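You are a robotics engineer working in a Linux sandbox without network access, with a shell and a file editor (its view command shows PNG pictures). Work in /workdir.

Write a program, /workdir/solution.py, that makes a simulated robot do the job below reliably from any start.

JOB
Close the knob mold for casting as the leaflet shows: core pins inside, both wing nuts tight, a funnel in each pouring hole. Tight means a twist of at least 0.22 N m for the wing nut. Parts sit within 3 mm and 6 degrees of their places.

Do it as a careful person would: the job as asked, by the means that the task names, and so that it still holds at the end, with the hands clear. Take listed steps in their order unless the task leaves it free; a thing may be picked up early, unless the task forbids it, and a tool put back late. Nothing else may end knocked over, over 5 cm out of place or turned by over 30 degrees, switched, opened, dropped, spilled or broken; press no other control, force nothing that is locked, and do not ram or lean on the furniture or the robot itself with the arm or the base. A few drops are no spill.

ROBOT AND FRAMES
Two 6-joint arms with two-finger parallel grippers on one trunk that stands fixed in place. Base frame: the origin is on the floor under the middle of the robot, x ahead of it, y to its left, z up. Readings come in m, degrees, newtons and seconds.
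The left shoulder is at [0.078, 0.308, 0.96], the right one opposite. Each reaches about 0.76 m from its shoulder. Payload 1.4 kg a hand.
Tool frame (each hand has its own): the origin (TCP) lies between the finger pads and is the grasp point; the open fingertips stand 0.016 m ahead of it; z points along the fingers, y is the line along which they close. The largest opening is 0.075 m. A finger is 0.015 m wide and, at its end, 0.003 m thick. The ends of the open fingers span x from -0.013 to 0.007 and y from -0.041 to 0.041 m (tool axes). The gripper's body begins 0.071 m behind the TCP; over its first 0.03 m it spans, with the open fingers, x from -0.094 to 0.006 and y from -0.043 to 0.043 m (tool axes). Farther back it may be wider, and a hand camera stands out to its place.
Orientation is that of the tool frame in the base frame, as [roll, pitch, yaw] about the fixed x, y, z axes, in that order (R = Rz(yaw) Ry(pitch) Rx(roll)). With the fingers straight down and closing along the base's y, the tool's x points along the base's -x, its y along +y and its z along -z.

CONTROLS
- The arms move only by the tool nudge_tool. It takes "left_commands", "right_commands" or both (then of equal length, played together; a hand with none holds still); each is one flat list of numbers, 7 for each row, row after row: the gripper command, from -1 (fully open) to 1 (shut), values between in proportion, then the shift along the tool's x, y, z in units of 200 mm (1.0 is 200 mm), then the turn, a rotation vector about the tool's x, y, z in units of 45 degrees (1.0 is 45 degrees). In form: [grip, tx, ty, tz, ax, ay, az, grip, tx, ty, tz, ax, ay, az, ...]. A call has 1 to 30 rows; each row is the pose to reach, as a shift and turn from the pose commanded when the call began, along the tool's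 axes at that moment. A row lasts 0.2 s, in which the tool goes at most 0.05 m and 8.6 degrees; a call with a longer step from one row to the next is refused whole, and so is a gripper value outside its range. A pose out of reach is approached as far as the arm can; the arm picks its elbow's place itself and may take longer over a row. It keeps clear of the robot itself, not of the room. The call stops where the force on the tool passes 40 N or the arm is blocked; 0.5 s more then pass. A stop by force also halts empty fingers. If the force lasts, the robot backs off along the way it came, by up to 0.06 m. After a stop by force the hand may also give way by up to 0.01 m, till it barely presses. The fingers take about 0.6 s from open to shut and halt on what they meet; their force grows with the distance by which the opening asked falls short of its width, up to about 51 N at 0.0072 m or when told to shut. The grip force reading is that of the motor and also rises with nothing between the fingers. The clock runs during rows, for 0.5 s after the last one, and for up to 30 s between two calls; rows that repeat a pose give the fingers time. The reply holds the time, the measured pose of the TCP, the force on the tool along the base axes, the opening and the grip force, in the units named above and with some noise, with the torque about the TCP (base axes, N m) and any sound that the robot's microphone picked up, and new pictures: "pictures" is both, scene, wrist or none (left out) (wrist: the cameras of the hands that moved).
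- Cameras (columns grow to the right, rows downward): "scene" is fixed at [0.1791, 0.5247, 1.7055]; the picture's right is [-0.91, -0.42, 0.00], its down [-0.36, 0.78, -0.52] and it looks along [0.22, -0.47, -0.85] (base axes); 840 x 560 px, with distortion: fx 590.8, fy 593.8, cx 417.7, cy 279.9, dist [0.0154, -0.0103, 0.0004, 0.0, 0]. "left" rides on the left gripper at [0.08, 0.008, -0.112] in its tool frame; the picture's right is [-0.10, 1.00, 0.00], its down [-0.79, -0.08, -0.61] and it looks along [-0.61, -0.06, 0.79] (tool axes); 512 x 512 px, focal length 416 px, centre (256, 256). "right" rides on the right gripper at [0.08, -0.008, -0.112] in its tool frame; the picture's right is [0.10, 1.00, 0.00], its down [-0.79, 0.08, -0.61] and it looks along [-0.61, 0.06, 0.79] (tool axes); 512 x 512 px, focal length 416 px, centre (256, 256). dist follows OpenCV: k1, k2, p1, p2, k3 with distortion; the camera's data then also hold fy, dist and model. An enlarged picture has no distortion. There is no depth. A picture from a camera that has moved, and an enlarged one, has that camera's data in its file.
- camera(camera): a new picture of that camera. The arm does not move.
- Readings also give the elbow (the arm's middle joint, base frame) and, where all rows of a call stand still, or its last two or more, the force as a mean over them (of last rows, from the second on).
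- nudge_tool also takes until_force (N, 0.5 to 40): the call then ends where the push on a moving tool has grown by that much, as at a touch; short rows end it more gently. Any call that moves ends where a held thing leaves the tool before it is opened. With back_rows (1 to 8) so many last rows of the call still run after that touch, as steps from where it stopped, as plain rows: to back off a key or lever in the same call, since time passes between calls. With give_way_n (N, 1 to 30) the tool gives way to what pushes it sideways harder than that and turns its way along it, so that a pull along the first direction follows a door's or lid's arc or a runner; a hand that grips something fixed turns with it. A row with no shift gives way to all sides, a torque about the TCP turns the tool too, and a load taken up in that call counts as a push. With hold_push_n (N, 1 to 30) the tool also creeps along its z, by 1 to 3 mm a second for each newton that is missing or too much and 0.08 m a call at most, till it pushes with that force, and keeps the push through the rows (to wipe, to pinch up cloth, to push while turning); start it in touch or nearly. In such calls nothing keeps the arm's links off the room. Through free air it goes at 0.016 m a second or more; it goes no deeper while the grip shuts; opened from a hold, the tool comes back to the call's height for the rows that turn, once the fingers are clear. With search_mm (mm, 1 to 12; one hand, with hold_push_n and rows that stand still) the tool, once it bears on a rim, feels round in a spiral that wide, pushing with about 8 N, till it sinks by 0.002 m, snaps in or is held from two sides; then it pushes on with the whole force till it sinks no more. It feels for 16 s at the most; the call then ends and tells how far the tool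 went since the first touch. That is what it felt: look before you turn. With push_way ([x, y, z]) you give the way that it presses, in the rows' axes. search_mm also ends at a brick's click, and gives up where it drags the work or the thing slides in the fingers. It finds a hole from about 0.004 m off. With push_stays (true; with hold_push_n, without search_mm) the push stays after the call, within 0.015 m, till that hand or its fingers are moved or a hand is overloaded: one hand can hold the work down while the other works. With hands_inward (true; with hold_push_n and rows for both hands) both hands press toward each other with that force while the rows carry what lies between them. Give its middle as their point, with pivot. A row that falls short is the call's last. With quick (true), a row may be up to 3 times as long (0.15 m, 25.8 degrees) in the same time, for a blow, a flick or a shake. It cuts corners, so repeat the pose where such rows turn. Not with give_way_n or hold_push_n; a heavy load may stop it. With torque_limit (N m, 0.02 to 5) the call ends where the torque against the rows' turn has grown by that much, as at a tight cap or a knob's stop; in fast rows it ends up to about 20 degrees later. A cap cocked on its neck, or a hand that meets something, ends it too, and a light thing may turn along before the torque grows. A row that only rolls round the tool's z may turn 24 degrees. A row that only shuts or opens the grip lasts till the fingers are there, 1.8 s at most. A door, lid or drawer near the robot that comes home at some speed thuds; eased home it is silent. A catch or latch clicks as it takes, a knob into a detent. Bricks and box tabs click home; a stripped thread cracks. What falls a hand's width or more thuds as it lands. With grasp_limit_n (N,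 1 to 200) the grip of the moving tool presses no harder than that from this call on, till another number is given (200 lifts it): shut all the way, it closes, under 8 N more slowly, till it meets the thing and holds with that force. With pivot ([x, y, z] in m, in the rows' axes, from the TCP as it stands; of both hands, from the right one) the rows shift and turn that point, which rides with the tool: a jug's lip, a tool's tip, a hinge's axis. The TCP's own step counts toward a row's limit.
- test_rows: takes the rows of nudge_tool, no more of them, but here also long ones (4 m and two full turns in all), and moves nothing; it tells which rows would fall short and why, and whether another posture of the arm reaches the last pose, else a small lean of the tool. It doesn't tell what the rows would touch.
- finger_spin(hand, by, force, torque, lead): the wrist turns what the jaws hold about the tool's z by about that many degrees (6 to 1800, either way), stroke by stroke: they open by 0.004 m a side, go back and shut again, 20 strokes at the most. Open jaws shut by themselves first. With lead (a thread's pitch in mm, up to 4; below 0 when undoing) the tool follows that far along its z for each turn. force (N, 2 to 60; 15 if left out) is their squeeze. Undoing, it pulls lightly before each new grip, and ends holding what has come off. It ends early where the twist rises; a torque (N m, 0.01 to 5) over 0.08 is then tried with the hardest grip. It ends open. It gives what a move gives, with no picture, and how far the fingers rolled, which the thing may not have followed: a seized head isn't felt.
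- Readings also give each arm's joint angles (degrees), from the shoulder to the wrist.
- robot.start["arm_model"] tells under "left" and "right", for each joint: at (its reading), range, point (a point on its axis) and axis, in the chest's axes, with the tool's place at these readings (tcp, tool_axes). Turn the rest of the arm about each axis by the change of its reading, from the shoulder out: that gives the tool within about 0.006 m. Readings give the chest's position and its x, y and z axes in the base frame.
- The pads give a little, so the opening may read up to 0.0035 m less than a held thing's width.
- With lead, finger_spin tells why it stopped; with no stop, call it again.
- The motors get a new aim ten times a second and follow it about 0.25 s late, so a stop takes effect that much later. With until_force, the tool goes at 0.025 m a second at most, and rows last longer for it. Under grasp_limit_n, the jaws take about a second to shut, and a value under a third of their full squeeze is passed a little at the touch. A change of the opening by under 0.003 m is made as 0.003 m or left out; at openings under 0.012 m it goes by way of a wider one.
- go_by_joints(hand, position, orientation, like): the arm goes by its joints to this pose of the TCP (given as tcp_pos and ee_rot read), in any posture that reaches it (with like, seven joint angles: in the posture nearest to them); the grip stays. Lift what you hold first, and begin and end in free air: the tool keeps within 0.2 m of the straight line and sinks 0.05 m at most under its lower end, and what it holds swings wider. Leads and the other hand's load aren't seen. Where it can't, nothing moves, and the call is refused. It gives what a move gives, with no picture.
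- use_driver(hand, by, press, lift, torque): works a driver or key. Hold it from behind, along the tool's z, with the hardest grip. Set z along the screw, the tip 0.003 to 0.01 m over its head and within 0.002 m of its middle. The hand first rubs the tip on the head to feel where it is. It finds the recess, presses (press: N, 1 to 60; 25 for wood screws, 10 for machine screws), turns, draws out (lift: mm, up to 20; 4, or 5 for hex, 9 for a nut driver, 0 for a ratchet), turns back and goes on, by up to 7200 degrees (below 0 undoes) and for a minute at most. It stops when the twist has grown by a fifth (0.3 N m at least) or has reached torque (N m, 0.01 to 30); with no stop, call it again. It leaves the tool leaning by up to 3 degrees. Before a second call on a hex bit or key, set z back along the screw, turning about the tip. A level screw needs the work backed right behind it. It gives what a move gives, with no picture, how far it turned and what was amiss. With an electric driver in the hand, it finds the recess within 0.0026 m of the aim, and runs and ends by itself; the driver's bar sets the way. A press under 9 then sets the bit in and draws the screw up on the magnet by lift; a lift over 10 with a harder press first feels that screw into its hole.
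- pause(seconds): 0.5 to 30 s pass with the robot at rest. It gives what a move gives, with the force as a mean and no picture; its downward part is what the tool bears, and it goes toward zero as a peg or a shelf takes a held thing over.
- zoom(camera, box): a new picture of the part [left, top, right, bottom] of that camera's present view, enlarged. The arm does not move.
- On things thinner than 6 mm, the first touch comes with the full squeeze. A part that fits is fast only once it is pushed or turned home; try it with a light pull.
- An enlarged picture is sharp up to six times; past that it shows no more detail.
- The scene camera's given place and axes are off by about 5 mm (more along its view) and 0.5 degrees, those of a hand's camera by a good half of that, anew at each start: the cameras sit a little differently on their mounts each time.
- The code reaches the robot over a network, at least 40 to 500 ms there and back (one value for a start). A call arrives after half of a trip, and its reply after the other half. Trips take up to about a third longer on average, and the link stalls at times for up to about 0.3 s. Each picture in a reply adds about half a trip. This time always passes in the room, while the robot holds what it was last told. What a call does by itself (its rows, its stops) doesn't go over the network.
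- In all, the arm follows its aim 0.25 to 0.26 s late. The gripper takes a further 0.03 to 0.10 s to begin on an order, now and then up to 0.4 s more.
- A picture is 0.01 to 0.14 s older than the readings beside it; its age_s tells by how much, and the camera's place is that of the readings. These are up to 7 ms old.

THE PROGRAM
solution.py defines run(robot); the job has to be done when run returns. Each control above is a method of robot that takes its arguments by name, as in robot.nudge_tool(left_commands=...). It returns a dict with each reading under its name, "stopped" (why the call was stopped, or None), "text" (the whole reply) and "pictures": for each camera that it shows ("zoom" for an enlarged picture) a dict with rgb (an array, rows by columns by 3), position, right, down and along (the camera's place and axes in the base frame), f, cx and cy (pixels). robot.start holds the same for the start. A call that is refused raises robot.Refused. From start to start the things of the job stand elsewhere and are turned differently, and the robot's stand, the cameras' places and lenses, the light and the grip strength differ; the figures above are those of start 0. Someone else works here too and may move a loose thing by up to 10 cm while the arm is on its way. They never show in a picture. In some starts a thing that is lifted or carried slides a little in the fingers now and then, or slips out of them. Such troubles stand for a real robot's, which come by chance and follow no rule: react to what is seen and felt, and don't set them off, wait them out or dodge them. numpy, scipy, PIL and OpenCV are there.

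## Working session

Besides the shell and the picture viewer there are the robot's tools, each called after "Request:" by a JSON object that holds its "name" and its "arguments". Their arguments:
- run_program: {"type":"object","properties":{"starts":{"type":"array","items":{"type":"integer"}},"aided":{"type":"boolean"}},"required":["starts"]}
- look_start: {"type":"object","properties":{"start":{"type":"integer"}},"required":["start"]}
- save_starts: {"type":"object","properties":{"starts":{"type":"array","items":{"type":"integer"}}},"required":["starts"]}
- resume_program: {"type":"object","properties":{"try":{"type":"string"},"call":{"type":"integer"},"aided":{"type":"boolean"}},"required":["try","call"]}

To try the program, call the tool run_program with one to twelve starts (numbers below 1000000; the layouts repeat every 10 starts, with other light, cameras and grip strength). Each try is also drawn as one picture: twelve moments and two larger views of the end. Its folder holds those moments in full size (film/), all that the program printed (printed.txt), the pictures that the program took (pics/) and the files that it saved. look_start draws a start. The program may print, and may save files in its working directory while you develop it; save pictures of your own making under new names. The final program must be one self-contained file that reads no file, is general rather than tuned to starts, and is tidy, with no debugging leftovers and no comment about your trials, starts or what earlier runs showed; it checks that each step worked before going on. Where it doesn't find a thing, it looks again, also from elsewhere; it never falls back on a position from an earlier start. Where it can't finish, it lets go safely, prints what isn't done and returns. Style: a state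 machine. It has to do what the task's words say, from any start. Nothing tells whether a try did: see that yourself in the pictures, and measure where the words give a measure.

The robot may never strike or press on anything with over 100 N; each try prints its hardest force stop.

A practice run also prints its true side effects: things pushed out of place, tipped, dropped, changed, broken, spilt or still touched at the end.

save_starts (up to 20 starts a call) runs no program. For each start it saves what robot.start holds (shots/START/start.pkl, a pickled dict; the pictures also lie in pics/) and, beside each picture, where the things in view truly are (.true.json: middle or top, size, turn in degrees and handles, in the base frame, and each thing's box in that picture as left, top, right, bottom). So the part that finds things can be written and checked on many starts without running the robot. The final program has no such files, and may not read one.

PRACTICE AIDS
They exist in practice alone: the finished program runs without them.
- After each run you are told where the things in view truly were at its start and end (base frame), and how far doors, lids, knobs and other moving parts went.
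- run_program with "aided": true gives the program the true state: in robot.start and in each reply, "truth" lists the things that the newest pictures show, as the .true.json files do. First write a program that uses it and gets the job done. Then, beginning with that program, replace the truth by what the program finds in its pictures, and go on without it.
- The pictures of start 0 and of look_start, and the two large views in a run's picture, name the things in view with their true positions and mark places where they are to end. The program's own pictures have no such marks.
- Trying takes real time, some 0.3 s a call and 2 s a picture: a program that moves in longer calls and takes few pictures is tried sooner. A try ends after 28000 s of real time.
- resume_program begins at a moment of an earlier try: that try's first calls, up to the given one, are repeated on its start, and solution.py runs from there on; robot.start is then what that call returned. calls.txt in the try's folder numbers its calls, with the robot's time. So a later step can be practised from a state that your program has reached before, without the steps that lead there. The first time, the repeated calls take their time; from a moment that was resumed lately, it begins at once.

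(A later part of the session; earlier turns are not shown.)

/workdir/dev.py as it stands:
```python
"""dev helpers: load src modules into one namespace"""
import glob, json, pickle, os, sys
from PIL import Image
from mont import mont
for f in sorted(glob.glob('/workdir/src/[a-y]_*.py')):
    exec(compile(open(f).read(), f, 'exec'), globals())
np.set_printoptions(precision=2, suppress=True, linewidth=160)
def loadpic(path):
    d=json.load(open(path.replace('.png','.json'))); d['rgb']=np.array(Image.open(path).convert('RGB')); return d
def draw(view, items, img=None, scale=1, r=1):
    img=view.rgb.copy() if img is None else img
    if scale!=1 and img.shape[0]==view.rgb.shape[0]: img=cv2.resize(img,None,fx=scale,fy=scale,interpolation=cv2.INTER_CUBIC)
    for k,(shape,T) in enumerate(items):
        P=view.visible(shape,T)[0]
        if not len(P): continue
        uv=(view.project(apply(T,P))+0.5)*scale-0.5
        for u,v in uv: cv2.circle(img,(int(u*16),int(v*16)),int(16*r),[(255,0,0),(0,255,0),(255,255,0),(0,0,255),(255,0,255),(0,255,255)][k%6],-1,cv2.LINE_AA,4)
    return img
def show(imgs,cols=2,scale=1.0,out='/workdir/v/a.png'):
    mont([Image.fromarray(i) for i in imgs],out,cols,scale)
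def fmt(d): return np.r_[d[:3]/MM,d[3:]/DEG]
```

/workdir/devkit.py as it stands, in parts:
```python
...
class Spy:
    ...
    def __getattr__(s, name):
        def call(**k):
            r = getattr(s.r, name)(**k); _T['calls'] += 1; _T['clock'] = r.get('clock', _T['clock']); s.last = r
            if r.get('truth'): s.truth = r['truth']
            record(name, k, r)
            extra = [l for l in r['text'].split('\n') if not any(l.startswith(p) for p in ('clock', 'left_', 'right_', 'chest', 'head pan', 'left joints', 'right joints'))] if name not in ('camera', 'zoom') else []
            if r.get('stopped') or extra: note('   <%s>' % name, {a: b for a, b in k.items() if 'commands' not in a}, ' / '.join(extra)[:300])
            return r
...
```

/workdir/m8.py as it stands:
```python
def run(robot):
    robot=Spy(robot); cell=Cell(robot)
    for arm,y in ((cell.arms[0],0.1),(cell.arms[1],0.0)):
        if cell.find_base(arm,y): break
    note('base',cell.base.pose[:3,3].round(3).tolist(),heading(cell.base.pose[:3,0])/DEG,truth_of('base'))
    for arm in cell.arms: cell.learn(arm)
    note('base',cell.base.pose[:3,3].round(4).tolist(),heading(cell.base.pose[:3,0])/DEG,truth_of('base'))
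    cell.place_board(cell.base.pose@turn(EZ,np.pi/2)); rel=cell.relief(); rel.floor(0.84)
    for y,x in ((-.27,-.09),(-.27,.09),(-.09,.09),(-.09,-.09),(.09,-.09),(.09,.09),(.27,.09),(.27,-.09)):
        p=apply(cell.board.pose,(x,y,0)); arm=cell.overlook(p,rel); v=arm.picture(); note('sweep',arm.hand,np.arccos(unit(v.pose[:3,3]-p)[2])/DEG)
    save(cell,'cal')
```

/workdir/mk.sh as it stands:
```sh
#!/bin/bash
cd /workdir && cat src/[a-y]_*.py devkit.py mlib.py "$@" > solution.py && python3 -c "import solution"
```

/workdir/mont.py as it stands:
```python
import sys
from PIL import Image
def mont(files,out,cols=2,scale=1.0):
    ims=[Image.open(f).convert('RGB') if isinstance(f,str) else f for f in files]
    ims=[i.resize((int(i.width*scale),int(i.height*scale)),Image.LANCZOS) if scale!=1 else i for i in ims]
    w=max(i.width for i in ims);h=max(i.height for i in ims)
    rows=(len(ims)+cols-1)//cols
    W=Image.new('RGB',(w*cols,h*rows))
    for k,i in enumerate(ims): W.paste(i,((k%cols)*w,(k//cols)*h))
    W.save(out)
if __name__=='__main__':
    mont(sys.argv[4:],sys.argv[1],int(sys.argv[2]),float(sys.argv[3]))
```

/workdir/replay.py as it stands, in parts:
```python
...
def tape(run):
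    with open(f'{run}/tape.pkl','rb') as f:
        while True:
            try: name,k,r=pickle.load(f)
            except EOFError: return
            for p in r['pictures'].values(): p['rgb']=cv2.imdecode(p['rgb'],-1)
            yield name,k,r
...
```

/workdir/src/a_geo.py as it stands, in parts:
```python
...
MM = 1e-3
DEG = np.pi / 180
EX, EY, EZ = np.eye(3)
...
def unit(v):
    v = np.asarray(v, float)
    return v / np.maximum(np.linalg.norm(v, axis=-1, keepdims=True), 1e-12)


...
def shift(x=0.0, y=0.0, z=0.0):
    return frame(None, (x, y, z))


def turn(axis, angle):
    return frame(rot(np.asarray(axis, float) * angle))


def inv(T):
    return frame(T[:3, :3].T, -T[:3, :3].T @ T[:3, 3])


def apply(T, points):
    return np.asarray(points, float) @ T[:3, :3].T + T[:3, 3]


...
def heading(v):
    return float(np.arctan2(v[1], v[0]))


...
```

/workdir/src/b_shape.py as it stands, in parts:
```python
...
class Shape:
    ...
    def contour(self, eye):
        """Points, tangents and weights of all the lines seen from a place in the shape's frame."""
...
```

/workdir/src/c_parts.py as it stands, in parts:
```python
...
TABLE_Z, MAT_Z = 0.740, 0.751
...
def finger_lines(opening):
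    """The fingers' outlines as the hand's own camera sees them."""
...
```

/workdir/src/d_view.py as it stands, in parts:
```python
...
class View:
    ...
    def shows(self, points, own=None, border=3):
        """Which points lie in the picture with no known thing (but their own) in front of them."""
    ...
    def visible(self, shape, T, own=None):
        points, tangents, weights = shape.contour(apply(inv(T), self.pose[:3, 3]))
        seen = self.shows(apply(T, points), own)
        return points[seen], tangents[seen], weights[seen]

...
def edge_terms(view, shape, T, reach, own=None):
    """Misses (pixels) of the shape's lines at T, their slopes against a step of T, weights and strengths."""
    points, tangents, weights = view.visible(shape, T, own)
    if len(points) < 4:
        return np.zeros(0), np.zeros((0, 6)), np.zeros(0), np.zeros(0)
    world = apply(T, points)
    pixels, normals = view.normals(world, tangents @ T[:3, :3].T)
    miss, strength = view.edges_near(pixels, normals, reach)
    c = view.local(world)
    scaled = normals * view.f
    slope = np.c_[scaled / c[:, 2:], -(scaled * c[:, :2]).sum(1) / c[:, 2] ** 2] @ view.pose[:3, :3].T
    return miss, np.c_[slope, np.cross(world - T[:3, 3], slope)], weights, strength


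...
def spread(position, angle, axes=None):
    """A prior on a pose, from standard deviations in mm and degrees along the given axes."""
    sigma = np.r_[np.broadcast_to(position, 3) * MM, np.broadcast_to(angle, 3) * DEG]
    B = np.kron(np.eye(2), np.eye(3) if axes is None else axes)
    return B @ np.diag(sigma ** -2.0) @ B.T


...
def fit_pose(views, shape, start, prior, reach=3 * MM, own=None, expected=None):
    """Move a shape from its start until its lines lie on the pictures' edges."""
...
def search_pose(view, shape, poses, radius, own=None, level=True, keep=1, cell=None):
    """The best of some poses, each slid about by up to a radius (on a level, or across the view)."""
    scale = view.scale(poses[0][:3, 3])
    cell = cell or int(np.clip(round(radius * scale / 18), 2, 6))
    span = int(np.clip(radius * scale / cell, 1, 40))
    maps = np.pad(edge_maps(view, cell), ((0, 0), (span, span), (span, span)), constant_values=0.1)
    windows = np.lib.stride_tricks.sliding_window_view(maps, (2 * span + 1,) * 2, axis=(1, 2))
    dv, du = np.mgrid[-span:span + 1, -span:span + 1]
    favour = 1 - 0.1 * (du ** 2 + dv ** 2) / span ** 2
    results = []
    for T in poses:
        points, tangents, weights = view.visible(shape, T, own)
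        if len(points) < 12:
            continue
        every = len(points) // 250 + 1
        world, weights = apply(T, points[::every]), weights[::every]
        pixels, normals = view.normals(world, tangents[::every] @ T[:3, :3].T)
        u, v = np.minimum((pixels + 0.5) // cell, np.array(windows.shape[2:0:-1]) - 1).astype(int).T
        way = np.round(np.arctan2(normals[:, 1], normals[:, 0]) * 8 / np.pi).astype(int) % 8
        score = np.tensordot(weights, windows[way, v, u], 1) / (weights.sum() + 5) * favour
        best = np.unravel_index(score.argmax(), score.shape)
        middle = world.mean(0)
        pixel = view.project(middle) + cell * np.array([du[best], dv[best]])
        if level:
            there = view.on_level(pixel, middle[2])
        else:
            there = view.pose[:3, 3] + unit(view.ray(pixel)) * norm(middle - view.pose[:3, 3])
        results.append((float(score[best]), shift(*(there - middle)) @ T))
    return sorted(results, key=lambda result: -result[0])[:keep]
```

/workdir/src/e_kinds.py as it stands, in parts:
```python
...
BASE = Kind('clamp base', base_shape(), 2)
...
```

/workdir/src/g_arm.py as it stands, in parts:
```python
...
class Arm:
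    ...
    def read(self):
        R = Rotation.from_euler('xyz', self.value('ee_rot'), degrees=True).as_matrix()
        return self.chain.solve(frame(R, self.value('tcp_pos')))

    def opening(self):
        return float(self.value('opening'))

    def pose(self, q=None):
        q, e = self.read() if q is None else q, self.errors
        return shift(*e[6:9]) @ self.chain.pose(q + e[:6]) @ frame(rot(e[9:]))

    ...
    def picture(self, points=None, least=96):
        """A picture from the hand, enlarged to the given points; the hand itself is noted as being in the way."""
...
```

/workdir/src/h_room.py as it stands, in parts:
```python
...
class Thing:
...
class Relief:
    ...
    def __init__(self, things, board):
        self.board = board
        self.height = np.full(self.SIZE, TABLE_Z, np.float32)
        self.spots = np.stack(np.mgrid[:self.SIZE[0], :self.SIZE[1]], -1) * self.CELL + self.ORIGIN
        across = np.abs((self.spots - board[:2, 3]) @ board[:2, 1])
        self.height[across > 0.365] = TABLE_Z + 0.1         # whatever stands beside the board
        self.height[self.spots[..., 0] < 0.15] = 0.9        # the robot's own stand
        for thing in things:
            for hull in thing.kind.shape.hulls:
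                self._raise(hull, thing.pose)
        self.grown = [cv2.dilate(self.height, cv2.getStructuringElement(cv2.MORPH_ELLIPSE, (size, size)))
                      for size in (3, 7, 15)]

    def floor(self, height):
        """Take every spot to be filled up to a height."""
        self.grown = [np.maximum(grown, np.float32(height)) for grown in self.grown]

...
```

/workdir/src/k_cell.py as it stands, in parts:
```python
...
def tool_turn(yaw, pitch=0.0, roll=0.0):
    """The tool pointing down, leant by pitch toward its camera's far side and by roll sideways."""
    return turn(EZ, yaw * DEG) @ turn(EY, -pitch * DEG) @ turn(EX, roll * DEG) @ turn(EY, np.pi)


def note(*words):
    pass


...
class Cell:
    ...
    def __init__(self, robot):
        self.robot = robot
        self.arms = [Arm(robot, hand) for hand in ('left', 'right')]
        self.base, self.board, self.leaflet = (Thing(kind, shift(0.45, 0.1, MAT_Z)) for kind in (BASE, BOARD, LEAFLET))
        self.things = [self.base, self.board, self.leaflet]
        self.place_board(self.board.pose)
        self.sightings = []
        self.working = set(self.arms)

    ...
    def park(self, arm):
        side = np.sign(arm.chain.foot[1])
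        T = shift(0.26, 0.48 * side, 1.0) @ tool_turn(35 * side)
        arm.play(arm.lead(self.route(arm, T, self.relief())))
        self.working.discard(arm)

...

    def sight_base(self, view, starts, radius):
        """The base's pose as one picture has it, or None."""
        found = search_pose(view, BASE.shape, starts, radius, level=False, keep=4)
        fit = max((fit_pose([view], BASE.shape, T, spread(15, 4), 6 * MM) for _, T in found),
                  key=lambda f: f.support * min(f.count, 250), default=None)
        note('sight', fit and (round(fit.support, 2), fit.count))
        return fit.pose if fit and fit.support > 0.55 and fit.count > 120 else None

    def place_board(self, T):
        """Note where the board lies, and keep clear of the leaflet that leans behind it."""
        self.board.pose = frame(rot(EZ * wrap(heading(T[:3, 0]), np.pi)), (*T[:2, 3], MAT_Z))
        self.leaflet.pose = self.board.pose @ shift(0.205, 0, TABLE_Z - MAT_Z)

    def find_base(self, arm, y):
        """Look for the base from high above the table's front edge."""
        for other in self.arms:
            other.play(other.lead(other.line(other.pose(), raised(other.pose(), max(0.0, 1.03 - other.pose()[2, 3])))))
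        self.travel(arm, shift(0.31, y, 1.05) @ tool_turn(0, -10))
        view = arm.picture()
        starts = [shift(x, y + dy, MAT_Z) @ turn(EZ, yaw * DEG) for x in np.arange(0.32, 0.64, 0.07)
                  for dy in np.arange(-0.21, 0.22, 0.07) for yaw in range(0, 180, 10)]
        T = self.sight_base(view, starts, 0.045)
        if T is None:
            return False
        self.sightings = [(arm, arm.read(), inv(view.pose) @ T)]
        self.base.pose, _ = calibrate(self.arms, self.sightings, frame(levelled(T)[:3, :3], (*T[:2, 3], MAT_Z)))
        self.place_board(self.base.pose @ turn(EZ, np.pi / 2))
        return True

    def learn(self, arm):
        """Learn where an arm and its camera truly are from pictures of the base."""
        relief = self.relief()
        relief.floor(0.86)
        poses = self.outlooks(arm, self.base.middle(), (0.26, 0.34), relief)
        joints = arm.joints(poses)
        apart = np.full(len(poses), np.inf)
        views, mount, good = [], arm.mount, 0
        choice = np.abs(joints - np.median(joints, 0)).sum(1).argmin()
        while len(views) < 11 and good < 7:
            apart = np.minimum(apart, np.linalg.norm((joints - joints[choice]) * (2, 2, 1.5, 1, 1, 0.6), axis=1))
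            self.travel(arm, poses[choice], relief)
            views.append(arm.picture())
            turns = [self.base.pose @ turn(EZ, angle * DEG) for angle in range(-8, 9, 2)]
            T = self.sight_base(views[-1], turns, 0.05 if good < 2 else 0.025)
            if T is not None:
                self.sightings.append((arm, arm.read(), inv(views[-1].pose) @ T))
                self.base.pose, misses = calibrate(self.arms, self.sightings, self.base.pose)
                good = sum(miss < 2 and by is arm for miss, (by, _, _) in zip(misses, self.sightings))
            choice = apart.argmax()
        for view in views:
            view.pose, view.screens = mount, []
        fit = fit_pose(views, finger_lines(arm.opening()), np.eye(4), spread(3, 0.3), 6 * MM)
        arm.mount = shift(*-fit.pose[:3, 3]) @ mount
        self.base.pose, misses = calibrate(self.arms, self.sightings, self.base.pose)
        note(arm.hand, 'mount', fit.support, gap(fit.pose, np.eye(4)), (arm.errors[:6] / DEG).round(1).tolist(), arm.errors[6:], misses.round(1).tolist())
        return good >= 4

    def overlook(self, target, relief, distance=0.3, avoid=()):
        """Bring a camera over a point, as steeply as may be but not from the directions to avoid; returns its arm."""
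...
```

View /workdir/v/a.png

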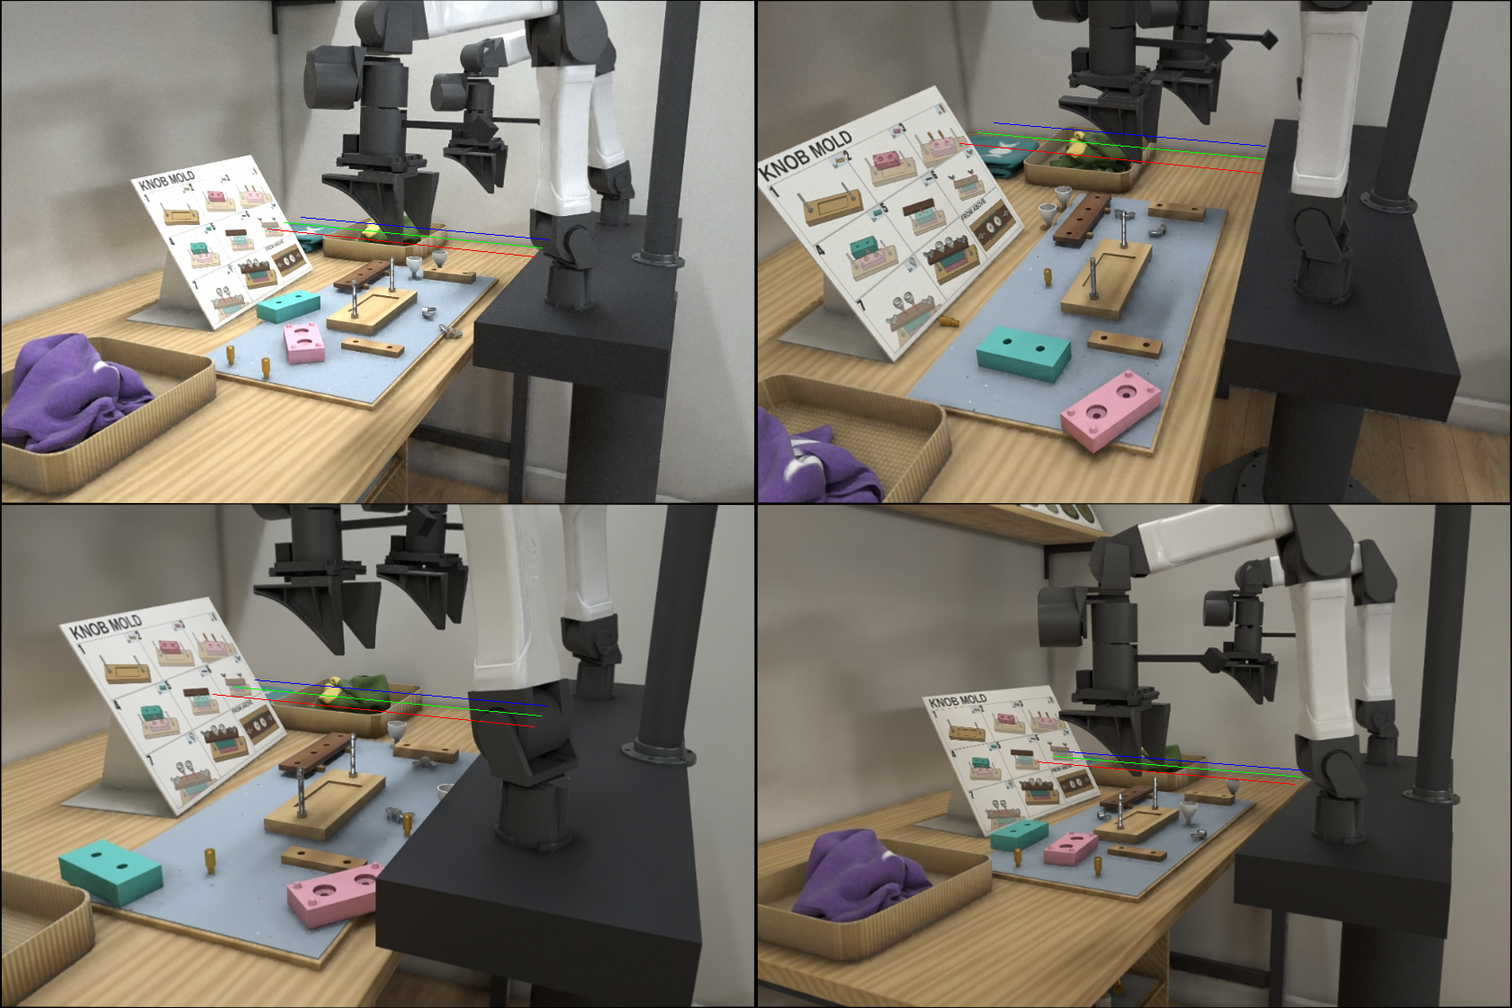

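```bash
cd /workdir && python3 - <<'E'
from dev import *
import glob,replay
ims=[]
for s,idx in ((33,0),(37,0),(39,0),(30,0),(30,-1),(30,-3),(34,-8),(34,-6)):
    pics=[list(r['pictures'].values())[0]['rgb'] for n,k,r in replay.tape(f'runs/026_start{s}') if n=='camera']
    ims.append(pics[idx])
show(ims,4,0.75)
E
```

```text
(no output)
```

View /workdir/v/a.png

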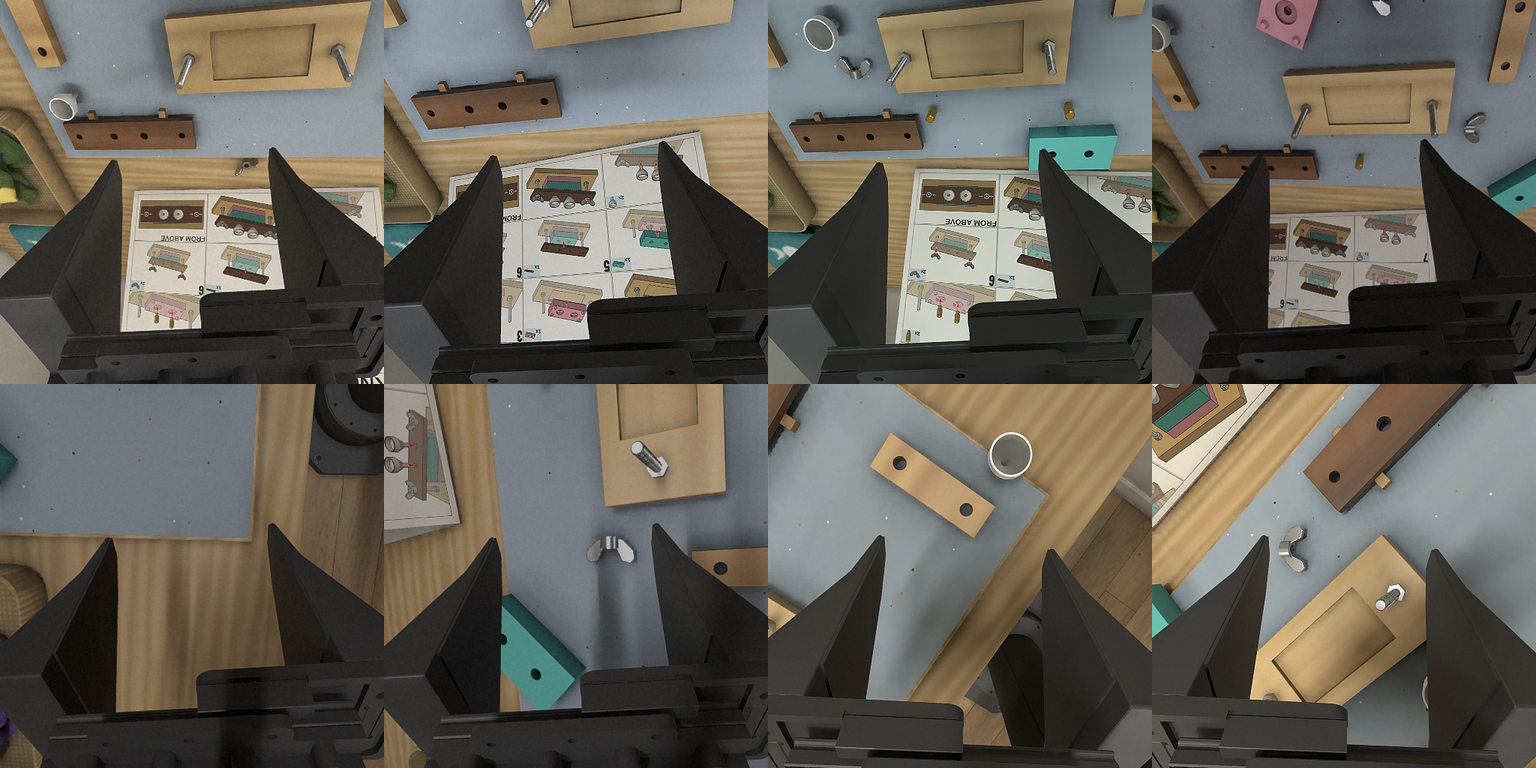

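```bash
cd /workdir
python3 - <<'E'
p='src/d_view.py'; s=open(p).read()
s=s.replace('''        points, tangents, weights = view.visible(shape, T, own)
        if len(points) < 12:
            continue
        every = len(points) // 250 + 1
        world, weights = apply(T, points[::every]), weights[::every]
        pixels, normals = view.normals(world, tangents[::every] @ T[:3, :3].T)
''','''        points, tangents, weights = shape.contour(apply(inv(T), view.pose[:3, 3]))
        every = len(points) // 250 + 1
        world, tangents, weights = apply(T, points[::every]), tangents[::every], weights[::every]
        seen = view.shows(world, own)
        if seen.sum() < 12:
            continue
        full = 0.7 * weights[seen].sum() + 0.3 * weights.sum() + 5
        world, weights = world[seen], weights[seen]
        pixels, normals = view.normals(world, tangents[seen] @ T[:3, :3].T)
''').replace("/ (weights.sum() + 5) * favour","/ full * favour")
open(p,'w').write(s)

p='src/h_room.py'; s=open(p).read()
s=s.replace('''        self.height[self.spots[..., 0] < 0.15] = 0.9 ''','''        self.height[across > 0.64] = 2.0                    # the table may end at a wall
        self.height[self.spots[..., 0] < 0.15] = 0.9 ''')
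open(p,'w').write(s)

p='src/k_cell.py'; s=open(p).read()
s=s.replace('''        side = np.sign(arm.chain.foot[1])
        T = shift(0.26, 0.48 * side, 1.0) @ tool_turn(35 * side)
''','''        foot = arm.chain.foot
        y = np.clip(self.board.pose[1, 3] + 0.45 * np.sign(foot[1]), foot[1] - 0.15, foot[1] + 0.15)
        out = unit((0.19, y - foot[1], 0))
        T = shift(*(foot[:2] + 0.23 * out[:2]), 0.97) @ tool_turn(heading(out) / DEG)
''')
a=s.index("    def sight_base("); b=s.index("    def place_board(")
s=s[:a]+'''    def sight_base(self, view, starts, radius):
        """The base's pose as one picture has it, or None."""
        fits = []
        for _ in range(2):
            fits += [fit_pose([view], BASE.shape, T, spread(15, 4), 6 * MM)
                     for _, T in search_pose(view, BASE.shape, starts, radius, level=False, keep=4)]
            fit = max(fits, key=lambda f: f.support * min(f.count, 350), default=None)
            note('sight', fit and (round(fit.support, 2), fit.count))
            if fit is None or fit.support > 0.85:
                break
            starts, radius = [fit.pose @ turn(EZ, angle * DEG) for angle in range(-6, 7, 2)], 0.02
        return fit.pose if fit and fit.support > 0.72 and fit.count > 200 else None

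'''+s[b:]
a=s.index("    def find_base("); b=s.index("        if T is None:\n            return False\n        self.sightings")
s=s[:a]+'''    def find_base(self, x, y):
        """Look for the base around a spot of the table."""
        relief = self.relief()
        relief.floor(0.88)
        arm = self.overlook(np.array([x, y, MAT_Z]), relief, 0.37)
        if arm is None:
            return False
        view = arm.picture()
        starts = [shift(x + dx, y + dy, MAT_Z) @ turn(EZ, yaw * DEG)
                  for dx, dy in product(np.arange(-0.14, 0.15, 0.07), repeat=2) for yaw in range(0, 180, 8)]
        T = self.sight_base(view, starts, 0.045)
'''+s[b:]
s=s.replace("Thing(kind, shift(0.45, 0.1, MAT_Z)) for kind","Thing(kind, shift(0.38, 0.1, MAT_Z)) for kind")
s=s.replace('''        fit = fit_pose(views, finger_lines(arm.opening()), np.eye(4), spread(3, 0.3), 6 * MM)
''','''        fit = max((fit_pose(views, finger_lines(arm.opening()), shift(*start), spread(3, 0.3), 5 * MM, None, np.eye(4))
                   for start in 4 * MM * np.vstack([np.eye(3), -np.eye(3)])), key=lambda f: f.support)
''')
s=s.replace('''        while len(views) < 11 and good < 7:
''','''        while good < 7 and len(views) < good + 4:
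''')
open(p,'w').write(s)
p='devkit.py'; s=open(p).read()
s=s.replace("'left joints', 'right joints'","'left joints', 'right joints', 'stops so far'")
open(p,'w').write(s)
p='m8.py'; s=open(p).read()
s=s.replace('''    for arm,y in ((cell.arms[0],0.1),(cell.arms[1],0.0)):
        if cell.find_base(arm,y): break
''','''    for x,y in ((0.43,0.1),(0.5,0.0),(0.38,0.2)):
        if cell.find_base(x,y): break
''')
open(p,'w').write(s)
E
./mk.sh m8.py; cat > lgs.sh <<'E'
#!/bin/bash
# logs of the last batch: lgs.sh grep-pattern [width]
n=$(ls /workdir/runs | tail -1 | cut -c1-3); for d in /workdir/runs/${n}_*; do echo "== $(basename $d)"; grep -E "$1" $d/log.txt | cut -c1-${2:-200}; done
E
chmod +x lgs.sh
```

```text
(no output)
```

Request:
{"name": "run_program", "arguments": {"starts": [43,45,46,47,48,49], "aided": true}}

```text
start 43: the program ran to its end; ended at 164 s after 49 calls; force stops 0; side effects: none; picture: runs/027_start43/film.png
truly, at the start (base frame, m): pink mold half middle [0.308, 0.387, 0.765], turned -128.0 degrees; teal mold half middle [0.496, 0.318, 0.765], turned 50.0 degrees; clamp plate middle [0.535, -0.105, 0.766], turned -90.0 degrees; core pin middle [0.315, 0.077, 0.766], turned -64.0 degrees; small funnel middle [0.472, -0.176, 0.773], turned 168.0 degrees; core pin middle [0.309, 0.018, 0.766], turned 14.0 degrees; small funnel middle [0.332, -0.265, 0.752], turned -27.0 degrees; wing nut middle [0.323, 0.154, 0.759], turned -154.0 degrees; wing nut middle [0.61, 0.069, 0.751], turned -59.0 degrees; clamp base middle [0.425, 0.085, 0.795], turned -90.0 degrees; mold project board middle [0.435, 0.085, 0.755], turned -90.0 degrees
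truly, at the end (base frame, m): pink mold half middle [0.308, 0.387, 0.765], turned -128.0 degrees; teal mold half middle [0.496, 0.318, 0.765], turned 50.0 degrees; clamp plate middle [0.535, -0.105, 0.766], turned -90.0 degrees; core pin middle [0.315, 0.077, 0.766], turned -64.0 degrees; small funnel middle [0.472, -0.176, 0.773], turned 168.0 degrees; core pin middle [0.309, 0.018, 0.766], turned 14.0 degrees; small funnel middle [0.332, -0.265, 0.752], turned -27.0 degrees; wing nut middle [0.323, 0.154, 0.759], turned -154.0 degrees; clamp base middle [0.425, 0.085, 0.795], turned -90.0 degrees; mold project board middle [0.435, 0.085, 0.755], turned -90.0 degrees; green t-shirt middle [0.615, -0.424, 0.775], its own corners (two of the hem, then the upper outer ends) [[0.572, -0.424, 0.745], [0.615, -0.44, 0.745], [0.664, -0.504, 0.745], [0.604, -0.318, 0.747]], the middle of its top edge [0.666, -0.399, 0.745], 20% lying open; shirt basket middle [0.62, 0.59, 0.765], turned -90.0 degrees; shirt basket middle [0.62, -0.42, 0.765], turned -90.0 degrees

start 45: the program ran to its end; ended at 144 s after 52 calls; force stops 0; side effects: none; picture: runs/027_start45/film.png
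truly, at the start (base frame, m): pink mold half middle [0.388, 0.114, 0.765], turned -1.0 degrees; teal mold half middle [0.455, 0.315, 0.765], turned -128.0 degrees; clamp plate middle [0.635, -0.155, 0.766], turned -90.0 degrees; core pin middle [0.396, -0.068, 0.766], turned 49.0 degrees; small funnel middle [0.394, -0.245, 0.773], turned -17.0 degrees; core pin middle [0.406, -0.031, 0.766], turned -24.0 degrees; small funnel middle [0.439, 0.032, 0.773], turned -125.0 degrees; wing nut middle [0.648, -0.023, 0.759], turned 28.0 degrees; wing nut middle [0.365, 0.028, 0.751], turned -24.0 degrees; clamp base middle [0.525, 0.035, 0.795], turned -90.0 degrees; mold project board middle [0.535, 0.035, 0.755], turned -90.0 degrees
truly, at the end (base frame, m): pink mold half middle [0.388, 0.114, 0.765], turned -1.0 degrees; teal mold half middle [0.455, 0.315, 0.765], turned -128.0 degrees; clamp plate middle [0.635, -0.155, 0.766], turned -90.0 degrees; core pin middle [0.396, -0.068, 0.766], turned 49.0 degrees; small funnel middle [0.394, -0.245, 0.773], turned -17.0 degrees; core pin middle [0.406, -0.031, 0.766], turned -24.0 degrees; small funnel middle [0.439, 0.032, 0.773], turned -125.0 degrees; wing nut middle [0.648, -0.023, 0.759], turned 28.0 degrees; wing nut middle [0.365, 0.028, 0.751], turned -24.0 degrees; clamp base middle [0.525, 0.035, 0.795], turned -90.0 degrees; mold project board middle [0.535, 0.035, 0.755], turned -90.0 degrees; purple t-shirt middle [0.725, 0.544, 0.775], its own corners (two of the hem, then the upper outer ends) [[0.768, 0.544, 0.745], [0.725, 0.56, 0.745], [0.676, 0.624, 0.745], [0.736, 0.438, 0.747]], the middle of its top edge [0.675, 0.519, 0.745], 20% lying open; shirt basket middle [0.72, 0.54, 0.765], turned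 -90.0 degrees

start 46: the program ran to its end; ended at 160 s after 51 calls; force stops 0; side effects: none; picture: runs/027_start46/film.png
truly, at the start (base frame, m): pink mold half middle [0.458, 0.388, 0.765], turned 126.0 degrees; teal mold half middle [0.573, 0.245, 0.765], turned 73.0 degrees; clamp plate middle [0.535, -0.005, 0.766], turned -90.0 degrees; core pin middle [0.53, 0.483, 0.766], turned 121.0 degrees; small funnel middle [0.444, -0.063, 0.773], turned 97.0 degrees; core pin middle [0.454, 0.501, 0.766], turned 146.0 degrees; small funnel middle [0.41, -0.135, 0.773], turned -102.0 degrees; wing nut middle [0.329, 0.154, 0.759], turned -79.0 degrees; wing nut middle [0.267, 0.209, 0.75], turned 25.0 degrees; clamp base middle [0.425, 0.185, 0.795], turned -90.0 degrees; mold project board middle [0.435, 0.185, 0.755], turned -90.0 degrees; green t-shirt middle [0.615, -0.324, 0.775], its own corners (two of the hem, then the upper outer ends) [[0.572, -0.324, 0.745], [0.615, -0.34, 0.745], [0.664, -0.404, 0.745], [0.604, -0.218, 0.747]], the middle of its top edge [0.666, -0.299, 0.745], 20% lying open; shirt basket middle [0.62, -0.32, 0.765], turned -90.0 degrees
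truly, at the end (base frame, m): pink mold half middle [0.458, 0.388, 0.765], turned 126.0 degrees; teal mold half middle [0.573, 0.245, 0.765], turned 73.0 degrees; clamp plate middle [0.535, -0.005, 0.766], turned -90.0 degrees; core pin middle [0.53, 0.483, 0.766], turned 121.0 degrees; small funnel middle [0.444, -0.063, 0.773], turned 97.0 degrees; core pin middle [0.454, 0.501, 0.766], turned 146.0 degrees; small funnel middle [0.41, -0.135, 0.773], turned -102.0 degrees; wing nut middle [0.329, 0.154, 0.759], turned -79.0 degrees; wing nut middle [0.267, 0.209, 0.75], turned 25.0 degrees; clamp base middle [0.425, 0.185, 0.795], turned -90.0 degrees; mold project board middle [0.435, 0.185, 0.755], turned -90.0 degrees; green t-shirt middle [0.615, -0.324, 0.775], its own corners (two of the hem, then the upper outer ends) [[0.572, -0.324, 0.745], [0.615, -0.34, 0.745], [0.664, -0.404, 0.745], [0.604, -0.218, 0.747]], the middle of its top edge [0.666, -0.299, 0.745], 20% lying open; shirt basket middle [0.62, -0.32, 0.765], turned -90.0 degrees; shirt basket middle [0.62, 0.69, 0.765], turned -90.0 degrees

start 47: the program ran to its end; ended at 141 s after 51 calls; force stops 0; side effects: none; picture: runs/027_start47/film.png
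truly, at the start (base frame, m): pink mold half middle [0.245, 0.315, 0.765], turned 51.0 degrees; teal mold half middle [0.507, 0.372, 0.765], turned -13.0 degrees; clamp plate middle [0.485, -0.105, 0.766], turned -90.0 degrees; core pin middle [0.417, 0.311, 0.766], turned -25.0 degrees; small funnel middle [0.387, -0.221, 0.773], turned -106.0 degrees; core pin middle [0.242, 0.13, 0.766], turned -57.0 degrees; small funnel middle [0.216, 0.028, 0.762], turned 160.0 degrees; wing nut middle [0.304, -0.131, 0.759], turned -162.0 degrees; wing nut middle [0.271, 0.084, 0.759], turned -11.0 degrees; clamp base middle [0.375, 0.085, 0.795], turned -90.0 degrees; mold project board middle [0.385, 0.085, 0.755], turned -90.0 degrees; mold leaflet middle [0.691, -0.016, 0.873], turned -82.0 degrees
truly, at the end (base frame, m): pink mold half middle [0.245, 0.315, 0.765], turned 51.0 degrees; teal mold half middle [0.507, 0.372, 0.765], turned -13.0 degrees; clamp plate middle [0.485, -0.105, 0.766], turned -90.0 degrees; core pin middle [0.417, 0.311, 0.766], turned -25.0 degrees; small funnel middle [0.387, -0.221, 0.773], turned -106.0 degrees; core pin middle [0.242, 0.13, 0.766], turned -57.0 degrees; small funnel middle [0.216, 0.028, 0.762], turned 160.0 degrees; wing nut middle [0.304, -0.131, 0.759], turned -162.0 degrees; wing nut middle [0.271, 0.084, 0.759], turned -11.0 degrees; clamp base middle [0.375, 0.085, 0.795], turned -90.0 degrees; green t-shirt middle [0.565, -0.424, 0.775], its own corners (two of the hem, then the upper outer ends) [[0.522, -0.424, 0.745], [0.565, -0.44, 0.745], [0.614, -0.504, 0.745], [0.554, -0.318, 0.747]], the middle of its top edge [0.616, -0.399, 0.745], 20% lying open; mold project board middle [0.385, 0.085, 0.755],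 turned -90.0 degrees; shirt basket middle [0.57, -0.42, 0.765], turned -90.0 degrees; purple t-shirt middle [0.574, 0.594, 0.775], its own corners (two of the hem, then the upper outer ends) [[0.618, 0.594, 0.745], [0.575, 0.61, 0.745], [0.526, 0.674, 0.745], [0.585, 0.488, 0.747]], the middle of its top edge [0.524, 0.57, 0.745], 20% lying open; shirt basket middle [0.57, 0.59, 0.765], turned -90.0 degrees

start 48: the program ran to its end; ended at 140 s after 50 calls; force stops 0; side effects: none; picture: runs/027_start48/film.png
truly, at the start (base frame, m): pink mold half middle [0.284, 0.476, 0.765], turned -120.0 degrees; teal mold half middle [0.425, 0.409, 0.765], turned 177.0 degrees; clamp plate middle [0.485, -0.005, 0.766], turned -90.0 degrees; core pin middle [0.574, 0.347, 0.746], turned 89.0 degrees; small funnel middle [0.552, 0.012, 0.762], turned 79.0 degrees; core pin middle [0.467, 0.223, 0.766], turned -44.0 degrees; small funnel middle [0.553, -0.075, 0.762], turned -5.0 degrees; wing nut middle [0.336, 0.002, 0.759], turned 61.0 degrees; wing nut middle [0.419, -0.05, 0.759], turned -9.0 degrees; clamp base middle [0.375, 0.185, 0.795], turned -90.0 degrees; mold project board middle [0.385, 0.185, 0.755], turned -90.0 degrees; green t-shirt middle [0.565, -0.324, 0.775], its own corners (two of the hem, then the upper outer ends) [[0.522, -0.324, 0.745], [0.565, -0.34, 0.745], [0.614, -0.404, 0.745], [0.554, -0.218, 0.747]], the middle of its top edge [0.616, -0.299, 0.745], 20% lying open; shirt basket middle [0.57, -0.32, 0.765], turned -90.0 degrees; mold leaflet middle [0.693, 0.238, 0.873], turned -91.0 degrees
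truly, at the end (base frame, m): pink mold half middle [0.284, 0.476, 0.765], turned -120.0 degrees; teal mold half middle [0.425, 0.409, 0.765], turned 177.0 degrees; clamp plate middle [0.485, -0.005, 0.766], turned -90.0 degrees; core pin middle [0.574, 0.347, 0.746], turned 89.0 degrees; core pin middle [0.467, 0.223, 0.766], turned -44.0 degrees; small funnel middle [0.553, -0.075, 0.762], turned -5.0 degrees; wing nut middle [0.336, 0.002, 0.759], turned 61.0 degrees; wing nut middle [0.419, -0.05, 0.759], turned -9.0 degrees; clamp base middle [0.375, 0.185, 0.795], turned -90.0 degrees; mold project board middle [0.385, 0.185, 0.755], turned -90.0 degrees; green t-shirt middle [0.565, -0.324, 0.775], its own corners (two of the hem, then the upper outer ends) [[0.522, -0.324, 0.745], [0.565, -0.34, 0.745], [0.614, -0.404, 0.745], [0.554, -0.218, 0.747]], the middle of its top edge [0.616, -0.299, 0.745], 20% lying open; shirt basket middle [0.57, -0.32, 0.765], turned -90.0 degrees; purple t-shirt middle [0.574, 0.694, 0.775], its own corners (two of the hem, then the upper outer ends) [[0.618, 0.694, 0.745], [0.575, 0.71, 0.745], [0.526, 0.774, 0.745], [0.585, 0.588, 0.747]], the middle of its top edge [0.524, 0.67, 0.745], 20% lying open; shirt basket middle [0.57, 0.69, 0.765], turned -90.0 degrees

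start 49: the program ran to its end; ended at 169 s after 54 calls; force stops 0; side effects: none; picture: runs/027_start49/film.png
truly, at the start (base frame, m): pink mold half middle [0.416, 0.362, 0.765], turned -178.0 degrees; teal mold half middle [0.568, 0.155, 0.765], turned 90.0 degrees; clamp plate middle [0.535, -0.155, 0.766], turned -90.0 degrees; core pin middle [0.504, -0.031, 0.766], turned 89.0 degrees; small funnel middle [0.385, -0.13, 0.773], turned -165.0 degrees; core pin middle [0.507, 0.148, 0.766], turned -50.0 degrees; small funnel middle [0.249, -0.256, 0.752], turned 93.0 degrees; wing nut middle [0.437, -0.122, 0.759], turned -98.0 degrees; wing nut middle [0.341, 0.008, 0.759], turned 31.0 degrees; clamp base middle [0.425, 0.035, 0.795], turned -90.0 degrees; mold project board middle [0.435, 0.035, 0.755], turned -90.0 degrees
truly, at the end (base frame, m): pink mold half middle [0.416, 0.362, 0.765], turned -178.0 degrees; teal mold half middle [0.568, 0.155, 0.765], turned 90.0 degrees; small funnel middle [0.385, -0.13, 0.773], turned -165.0 degrees; core pin middle [0.507, 0.148, 0.766], turned -50.0 degrees; small funnel middle [0.249, -0.256, 0.752], turned 93.0 degrees; clamp base middle [0.425, 0.035, 0.795], turned -90.0 degrees; mold project board middle [0.435, 0.035, 0.755], turned -90.0 degrees; purple t-shirt middle [0.625, 0.544, 0.775], its own corners (two of the hem, then the upper outer ends) [[0.668, 0.544, 0.745], [0.625, 0.56, 0.745], [0.576, 0.624, 0.745], [0.635, 0.438, 0.747]], the middle of its top edge [0.574, 0.52, 0.745], 20% lying open; shirt basket middle [0.62, 0.54, 0.765], turned -90.0 degrees; green t-shirt middle [0.616, -0.474, 0.775], its own corners (two of the hem, then the upper outer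 ends) [[0.572, -0.474, 0.745], [0.615, -0.49, 0.745], [0.664, -0.554, 0.745], [0.605, -0.368, 0.747]], the middle of its top edge [0.666, -0.449, 0.745], 20% lying open; shirt basket middle [0.62, -0.47, 0.765], turned -90.0 degrees; mold leaflet middle [0.721, 0.12, 0.873], turned -92.0 degrees
```

```bash
cd /workdir && ./lgs.sh 'base|mount|<|sight \(0\.[0-7]' 150
```

```text
== 027_start43
[3 8s] base [0.435, 0.086, 0.751] 89.7 [[425.0, 85.0, 795.0, -90.0, 0]]
[16 55s] left mount 0.947 [1.3 -3.4 -0.9 0.5 0.2 0.8] [-0.0, -0.1, 0.2, -1.7, 0.8, -0.3] [-0. -0. 1.1 0. 0.4 -0.1] [0.3, 0.5, 0.5, 0.3, 0.4, 0.5, 0.5]
[19 70s] sight (0.59, 483)
[32 120s] right mount 0.968 [4. 0.6 -2.6 -0.7 0.3 -0.5] [-0.3, -0.0, 0.6, 1.4, 3.8, -2.6] [0.8 4.3 -1. 0.3 0.3 -0.1] [0.3, 0.6, 0.5, 0.3, 0.4, 0.5, 0.
[32 120s] base [0.4281, 0.0756, 0.751] 88.8 [[425.0, 85.0, 795.0, -90.0, 0]]
== 027_start45
[3 10s] base [0.512, 0.039, 0.751] 91.2 [[525.0, 35.0, 795.0, -90.0, 0]]
[17 52s] left mount 0.969 [-1.6 -1.4 -0.2 0.4 0.4 0.7] [0.0, 0.1, 1.0, 1.9, 0.1, -2.6] [-0. 0. 0.9 0.1 -0. 0.2] [0.7, 0.4, 0.7, 0.9, 0.4, 0.5, 0.6]
[34 108s] right mount 0.964 [0.3 2. 1.3 -0.4 0.4 -0.3] [1.5, -0.6, 1.2, -1.2, 2.7, -0.5] [-1.5 2.4 0.9 -0.1 0. -0. ] [0.7, 0.5, 0.7, 0.9, 0.4, 0.5, 0.
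[34 108s] base [0.5203, 0.0414, 0.751] 91 [[525.0, 35.0, 795.0, -90.0, 0]]
== 027_start46
[3 6s] base [0.436, 0.188, 0.751] 92.6 [[425.0, 185.0, 795.0, -90.0, 0]]
[15 44s] left mount 0.969 [1.2 -1.2 -1.6 0.4 0.5 0.6] [-0.0, -0.1, -0.3, -1.5, 0.6, -2.9] [-0. -0. -0.7 -0.1 -0. 0.3] [0.4, 0.4, 0.5, 0.6, 0.5, 0.6, 0
[32 115s] right mount 0.965 [2.5 -1. 3.6 -0.1 0.8 -0.3] [-0.4, 0.4, -0.0, -0.7, 0.5, -1.9] [0.5 1.7 0.6 -0.2 -0.2 -0.1] [0.4, 0.4, 0.5, 0.6, 0.5, 0.6,
[32 115s] base [0.4317, 0.1835, 0.751] 90 [[425.0, 185.0, 795.0, -90.0, 0]]
== 027_start47
[3 7s] base [0.373, 0.083, 0.751] 93.8 [[375.0, 85.0, 795.0, -90.0, 0]]
[16 44s] left mount 0.958 [-2. -1.5 8.8 0.6 0.4 0.7] [0.0, -0.6, 1.5, 4.1, 1.7, -2.4] [0. -0. -3.5 -0.5 0.2 0.1] [0.8, 0.8, 0.8, 0.8, 0.8, 0.5, 0.8]
[33 103s] right mount 0.971 [0.9 0.4 1.7 -0.6 0.7 -0.3] [2.1, 0.2, 0.3, -1.7, 1.3, 0.5] [-2.5 1.9 1.3 0.2 -0.2 0.2] [0.8, 0.8, 0.8, 0.8, 0.8, 0.5, 0.8
[33 103s] base [0.365, 0.0982, 0.751] 92.5 [[375.0, 85.0, 795.0, -90.0, 0]]
== 027_start48
[3 6s] base [0.379, 0.185, 0.751] 89.8 [[375.0, 185.0, 795.0, -90.0, 0]]
[8 21s] <nudge_tool> {} left hand out of reach, approached as far as the arm can: row 2 (row 2: the arm would meet the robot's body; short by 0.003 m 
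[10 23s] <nudge_tool> {} left hand out of reach, approached as far as the arm can: row 2 (row 2: the arm would meet the robot's body; short by 0.006 m
[15 33s] left mount 0.975 [-2.3 1.8 0.1 0.3 0.4 0.3] [0.0, -0.3, 1.0, -1.9, -1.1, -0.9] [0. 0. 3.1 0. -0.3 -0. ] [0.4, 0.9, 0.4, 0.4, 0.3, 0.6, 0.5]
[32 100s] right mount 0.97 [-5. -0.4 6.6 -0.4 0.6 -0.3] [-0.4, 0.5, 0.1, -0.4, 0.4, -0.5] [-0.2 1.2 0.5 0.1 -0.2 -0.1] [0.4, 0.9, 0.4, 0.4, 0.3, 0.6, 
[32 100s] base [0.38, 0.1846, 0.751] 90.2 [[375.0, 185.0, 795.0, -90.0, 0]]
== 027_start49
[3 9s] base [0.412, 0.033, 0.751] 92 [[425.0, 35.0, 795.0, -90.0, 0]]
[16 56s] left mount 0.965 [0.9 1.9 1.1 0.4 0.6 0. ] [-0.0, 0.2, 2.0, 2.1, 0.6, -1.0] [0. -0. 4.4 -0.2 -0. 0.6] [1.0, 0.7, 1.5, 0.9, 0.3, 0.7, 0.8]
[36 128s] right mount 0.952 [-0.5 0.2 6. -0.4 0.7 -0.3] [0.6, 0.3, 0.2, 0.6, -0.7, 0.4] [-1.2 0.8 0.8 -0. -0.2 0.1] [1.0, 0.7, 1.5, 0.9, 0.3, 0.7, 0.8
[36 128s] base [0.4156, 0.044, 0.751] 91.2 [[425.0, 35.0, 795.0, -90.0, 0]]
```

```bash
cd /workdir && python3 - <<'E'
from dev import *
import glob,replay
for i,(n,k,r) in enumerate(replay.tape('runs/027_start48')):
    if i==0:
        m=r['arm_model']['left']; print(np.round(m['range']).tolist()); print(np.round(np.array(m['point'])+[0,0,.96],3).tolist())
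    if 5<=i<=13 and n=='nudge_tool': print(i,r['left_tcp_pos'],r['left_ee_rot'],r['left_joint angles'],len(k['left_commands'])//7, r['text'].split('\n')[-1][:330] if 'reach' in r['text'] else '')
E
ls runs/027_start48/film; python3 mont.py v/a.png 2 1.0 runs/027_start48/film/01* runs/027_start48/film/02*
```

```text
[[-148.0, 173.0], [-88.0, 118.0], [0.0, 0.0], [2.0, 175.0], [-88.0, 88.0], [2.0, 178.0], [-118.0, 118.0]]
[[0.06, 0.3, 0.919], [0.079, 0.294, 0.96], [0.079, 0.294, 0.96], [0.136, 0.278, 1.217], [0.379, 0.208, 1.213], [0.417, 0.197, 1.14], [0.379, 0.208, 1.104]]
6 [0.2126, 0.2185, 0.915] [-155.5, 29.4, -158.8] [17.7, -55.5, 0.0, 155.3, 42.8, 87.6, 33.2] 15 
8 [0.2126, 0.2186, 0.9149] [-155.5, 29.4, -158.8] [17.7, -55.5, 0.0, 155.3, 42.7, 87.6, 33.2] 30 chest axes: [[1.0, 0.0, 0.0], [0.0, 1.0, 0.0], [0.0, 0.0, 1.0]]
10 [0.2125, 0.2186, 0.9147] [-155.5, 29.4, -158.8] [17.7, -55.5, 0.0, 155.3, 42.7, 87.6, 33.2] 17 chest axes: [[1.0, 0.0, 0.0], [0.0, 1.0, 0.0], [0.0, 0.0, 1.0]]
12 [0.2545, 0.0921, 0.9267] [178.9, 30.7, -139.6] [56.3, 6.6, 0.0, 110.1, 68.5, 120.4, 98.4] 14 
00_0s.png
01_14s.png
02_21s.png
03_41s.png
04_48s.png
05_69s.png
06_75s.png
07_90s.png
08_100s.png
09_119s.png
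10_128s.png
11_140s.png
```

View /workdir/v/a.png

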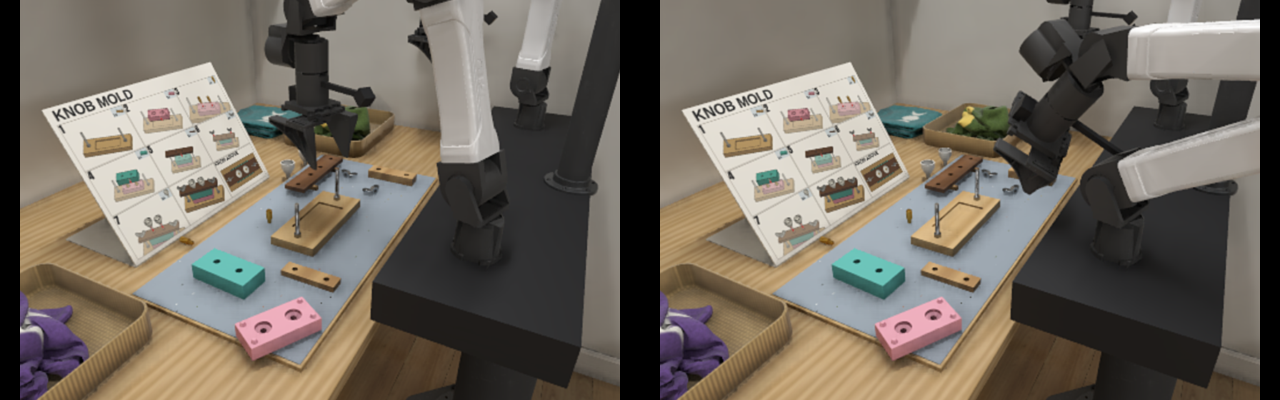

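```bash
cd /workdir && grep 'robot.s body' runs/027_start48/log.txt | cut -c1-400; python3 - <<'E'
from dev import *
import glob,replay
for i,(n,k,r) in enumerate(replay.tape('runs/027_start48')):
    if i==8: print(np.round(np.reshape(k['left_commands'],(-1,7))[:4],3)); print([l for l in r['text'].split('\n') if 'reach' in l])
E
```

```text
[8 21s] <nudge_tool> {} left hand out of reach, approached as far as the arm can: row 2 (row 2: the arm would meet the robot's body; short by 0.003 m and 5.0 degrees)
[10 23s] <nudge_tool> {} left hand out of reach, approached as far as the arm can: row 2 (row 2: the arm would meet the robot's body; short by 0.006 m and 5.0 degrees)
[[-1.    0.    0.    0.   -0.   -0.   -0.  ]
 [-1.   -0.01  0.01 -0.01 -0.03  0.01  0.1 ]
 [-1.   -0.02  0.02 -0.01 -0.05  0.03  0.2 ]
 [-1.   -0.03  0.04 -0.02 -0.08  0.05  0.36]]
["left hand out of reach, approached as far as the arm can: row 2 (row 2: the arm would meet the robot's body; short by 0.003 m and 5.0 degrees)"]
```

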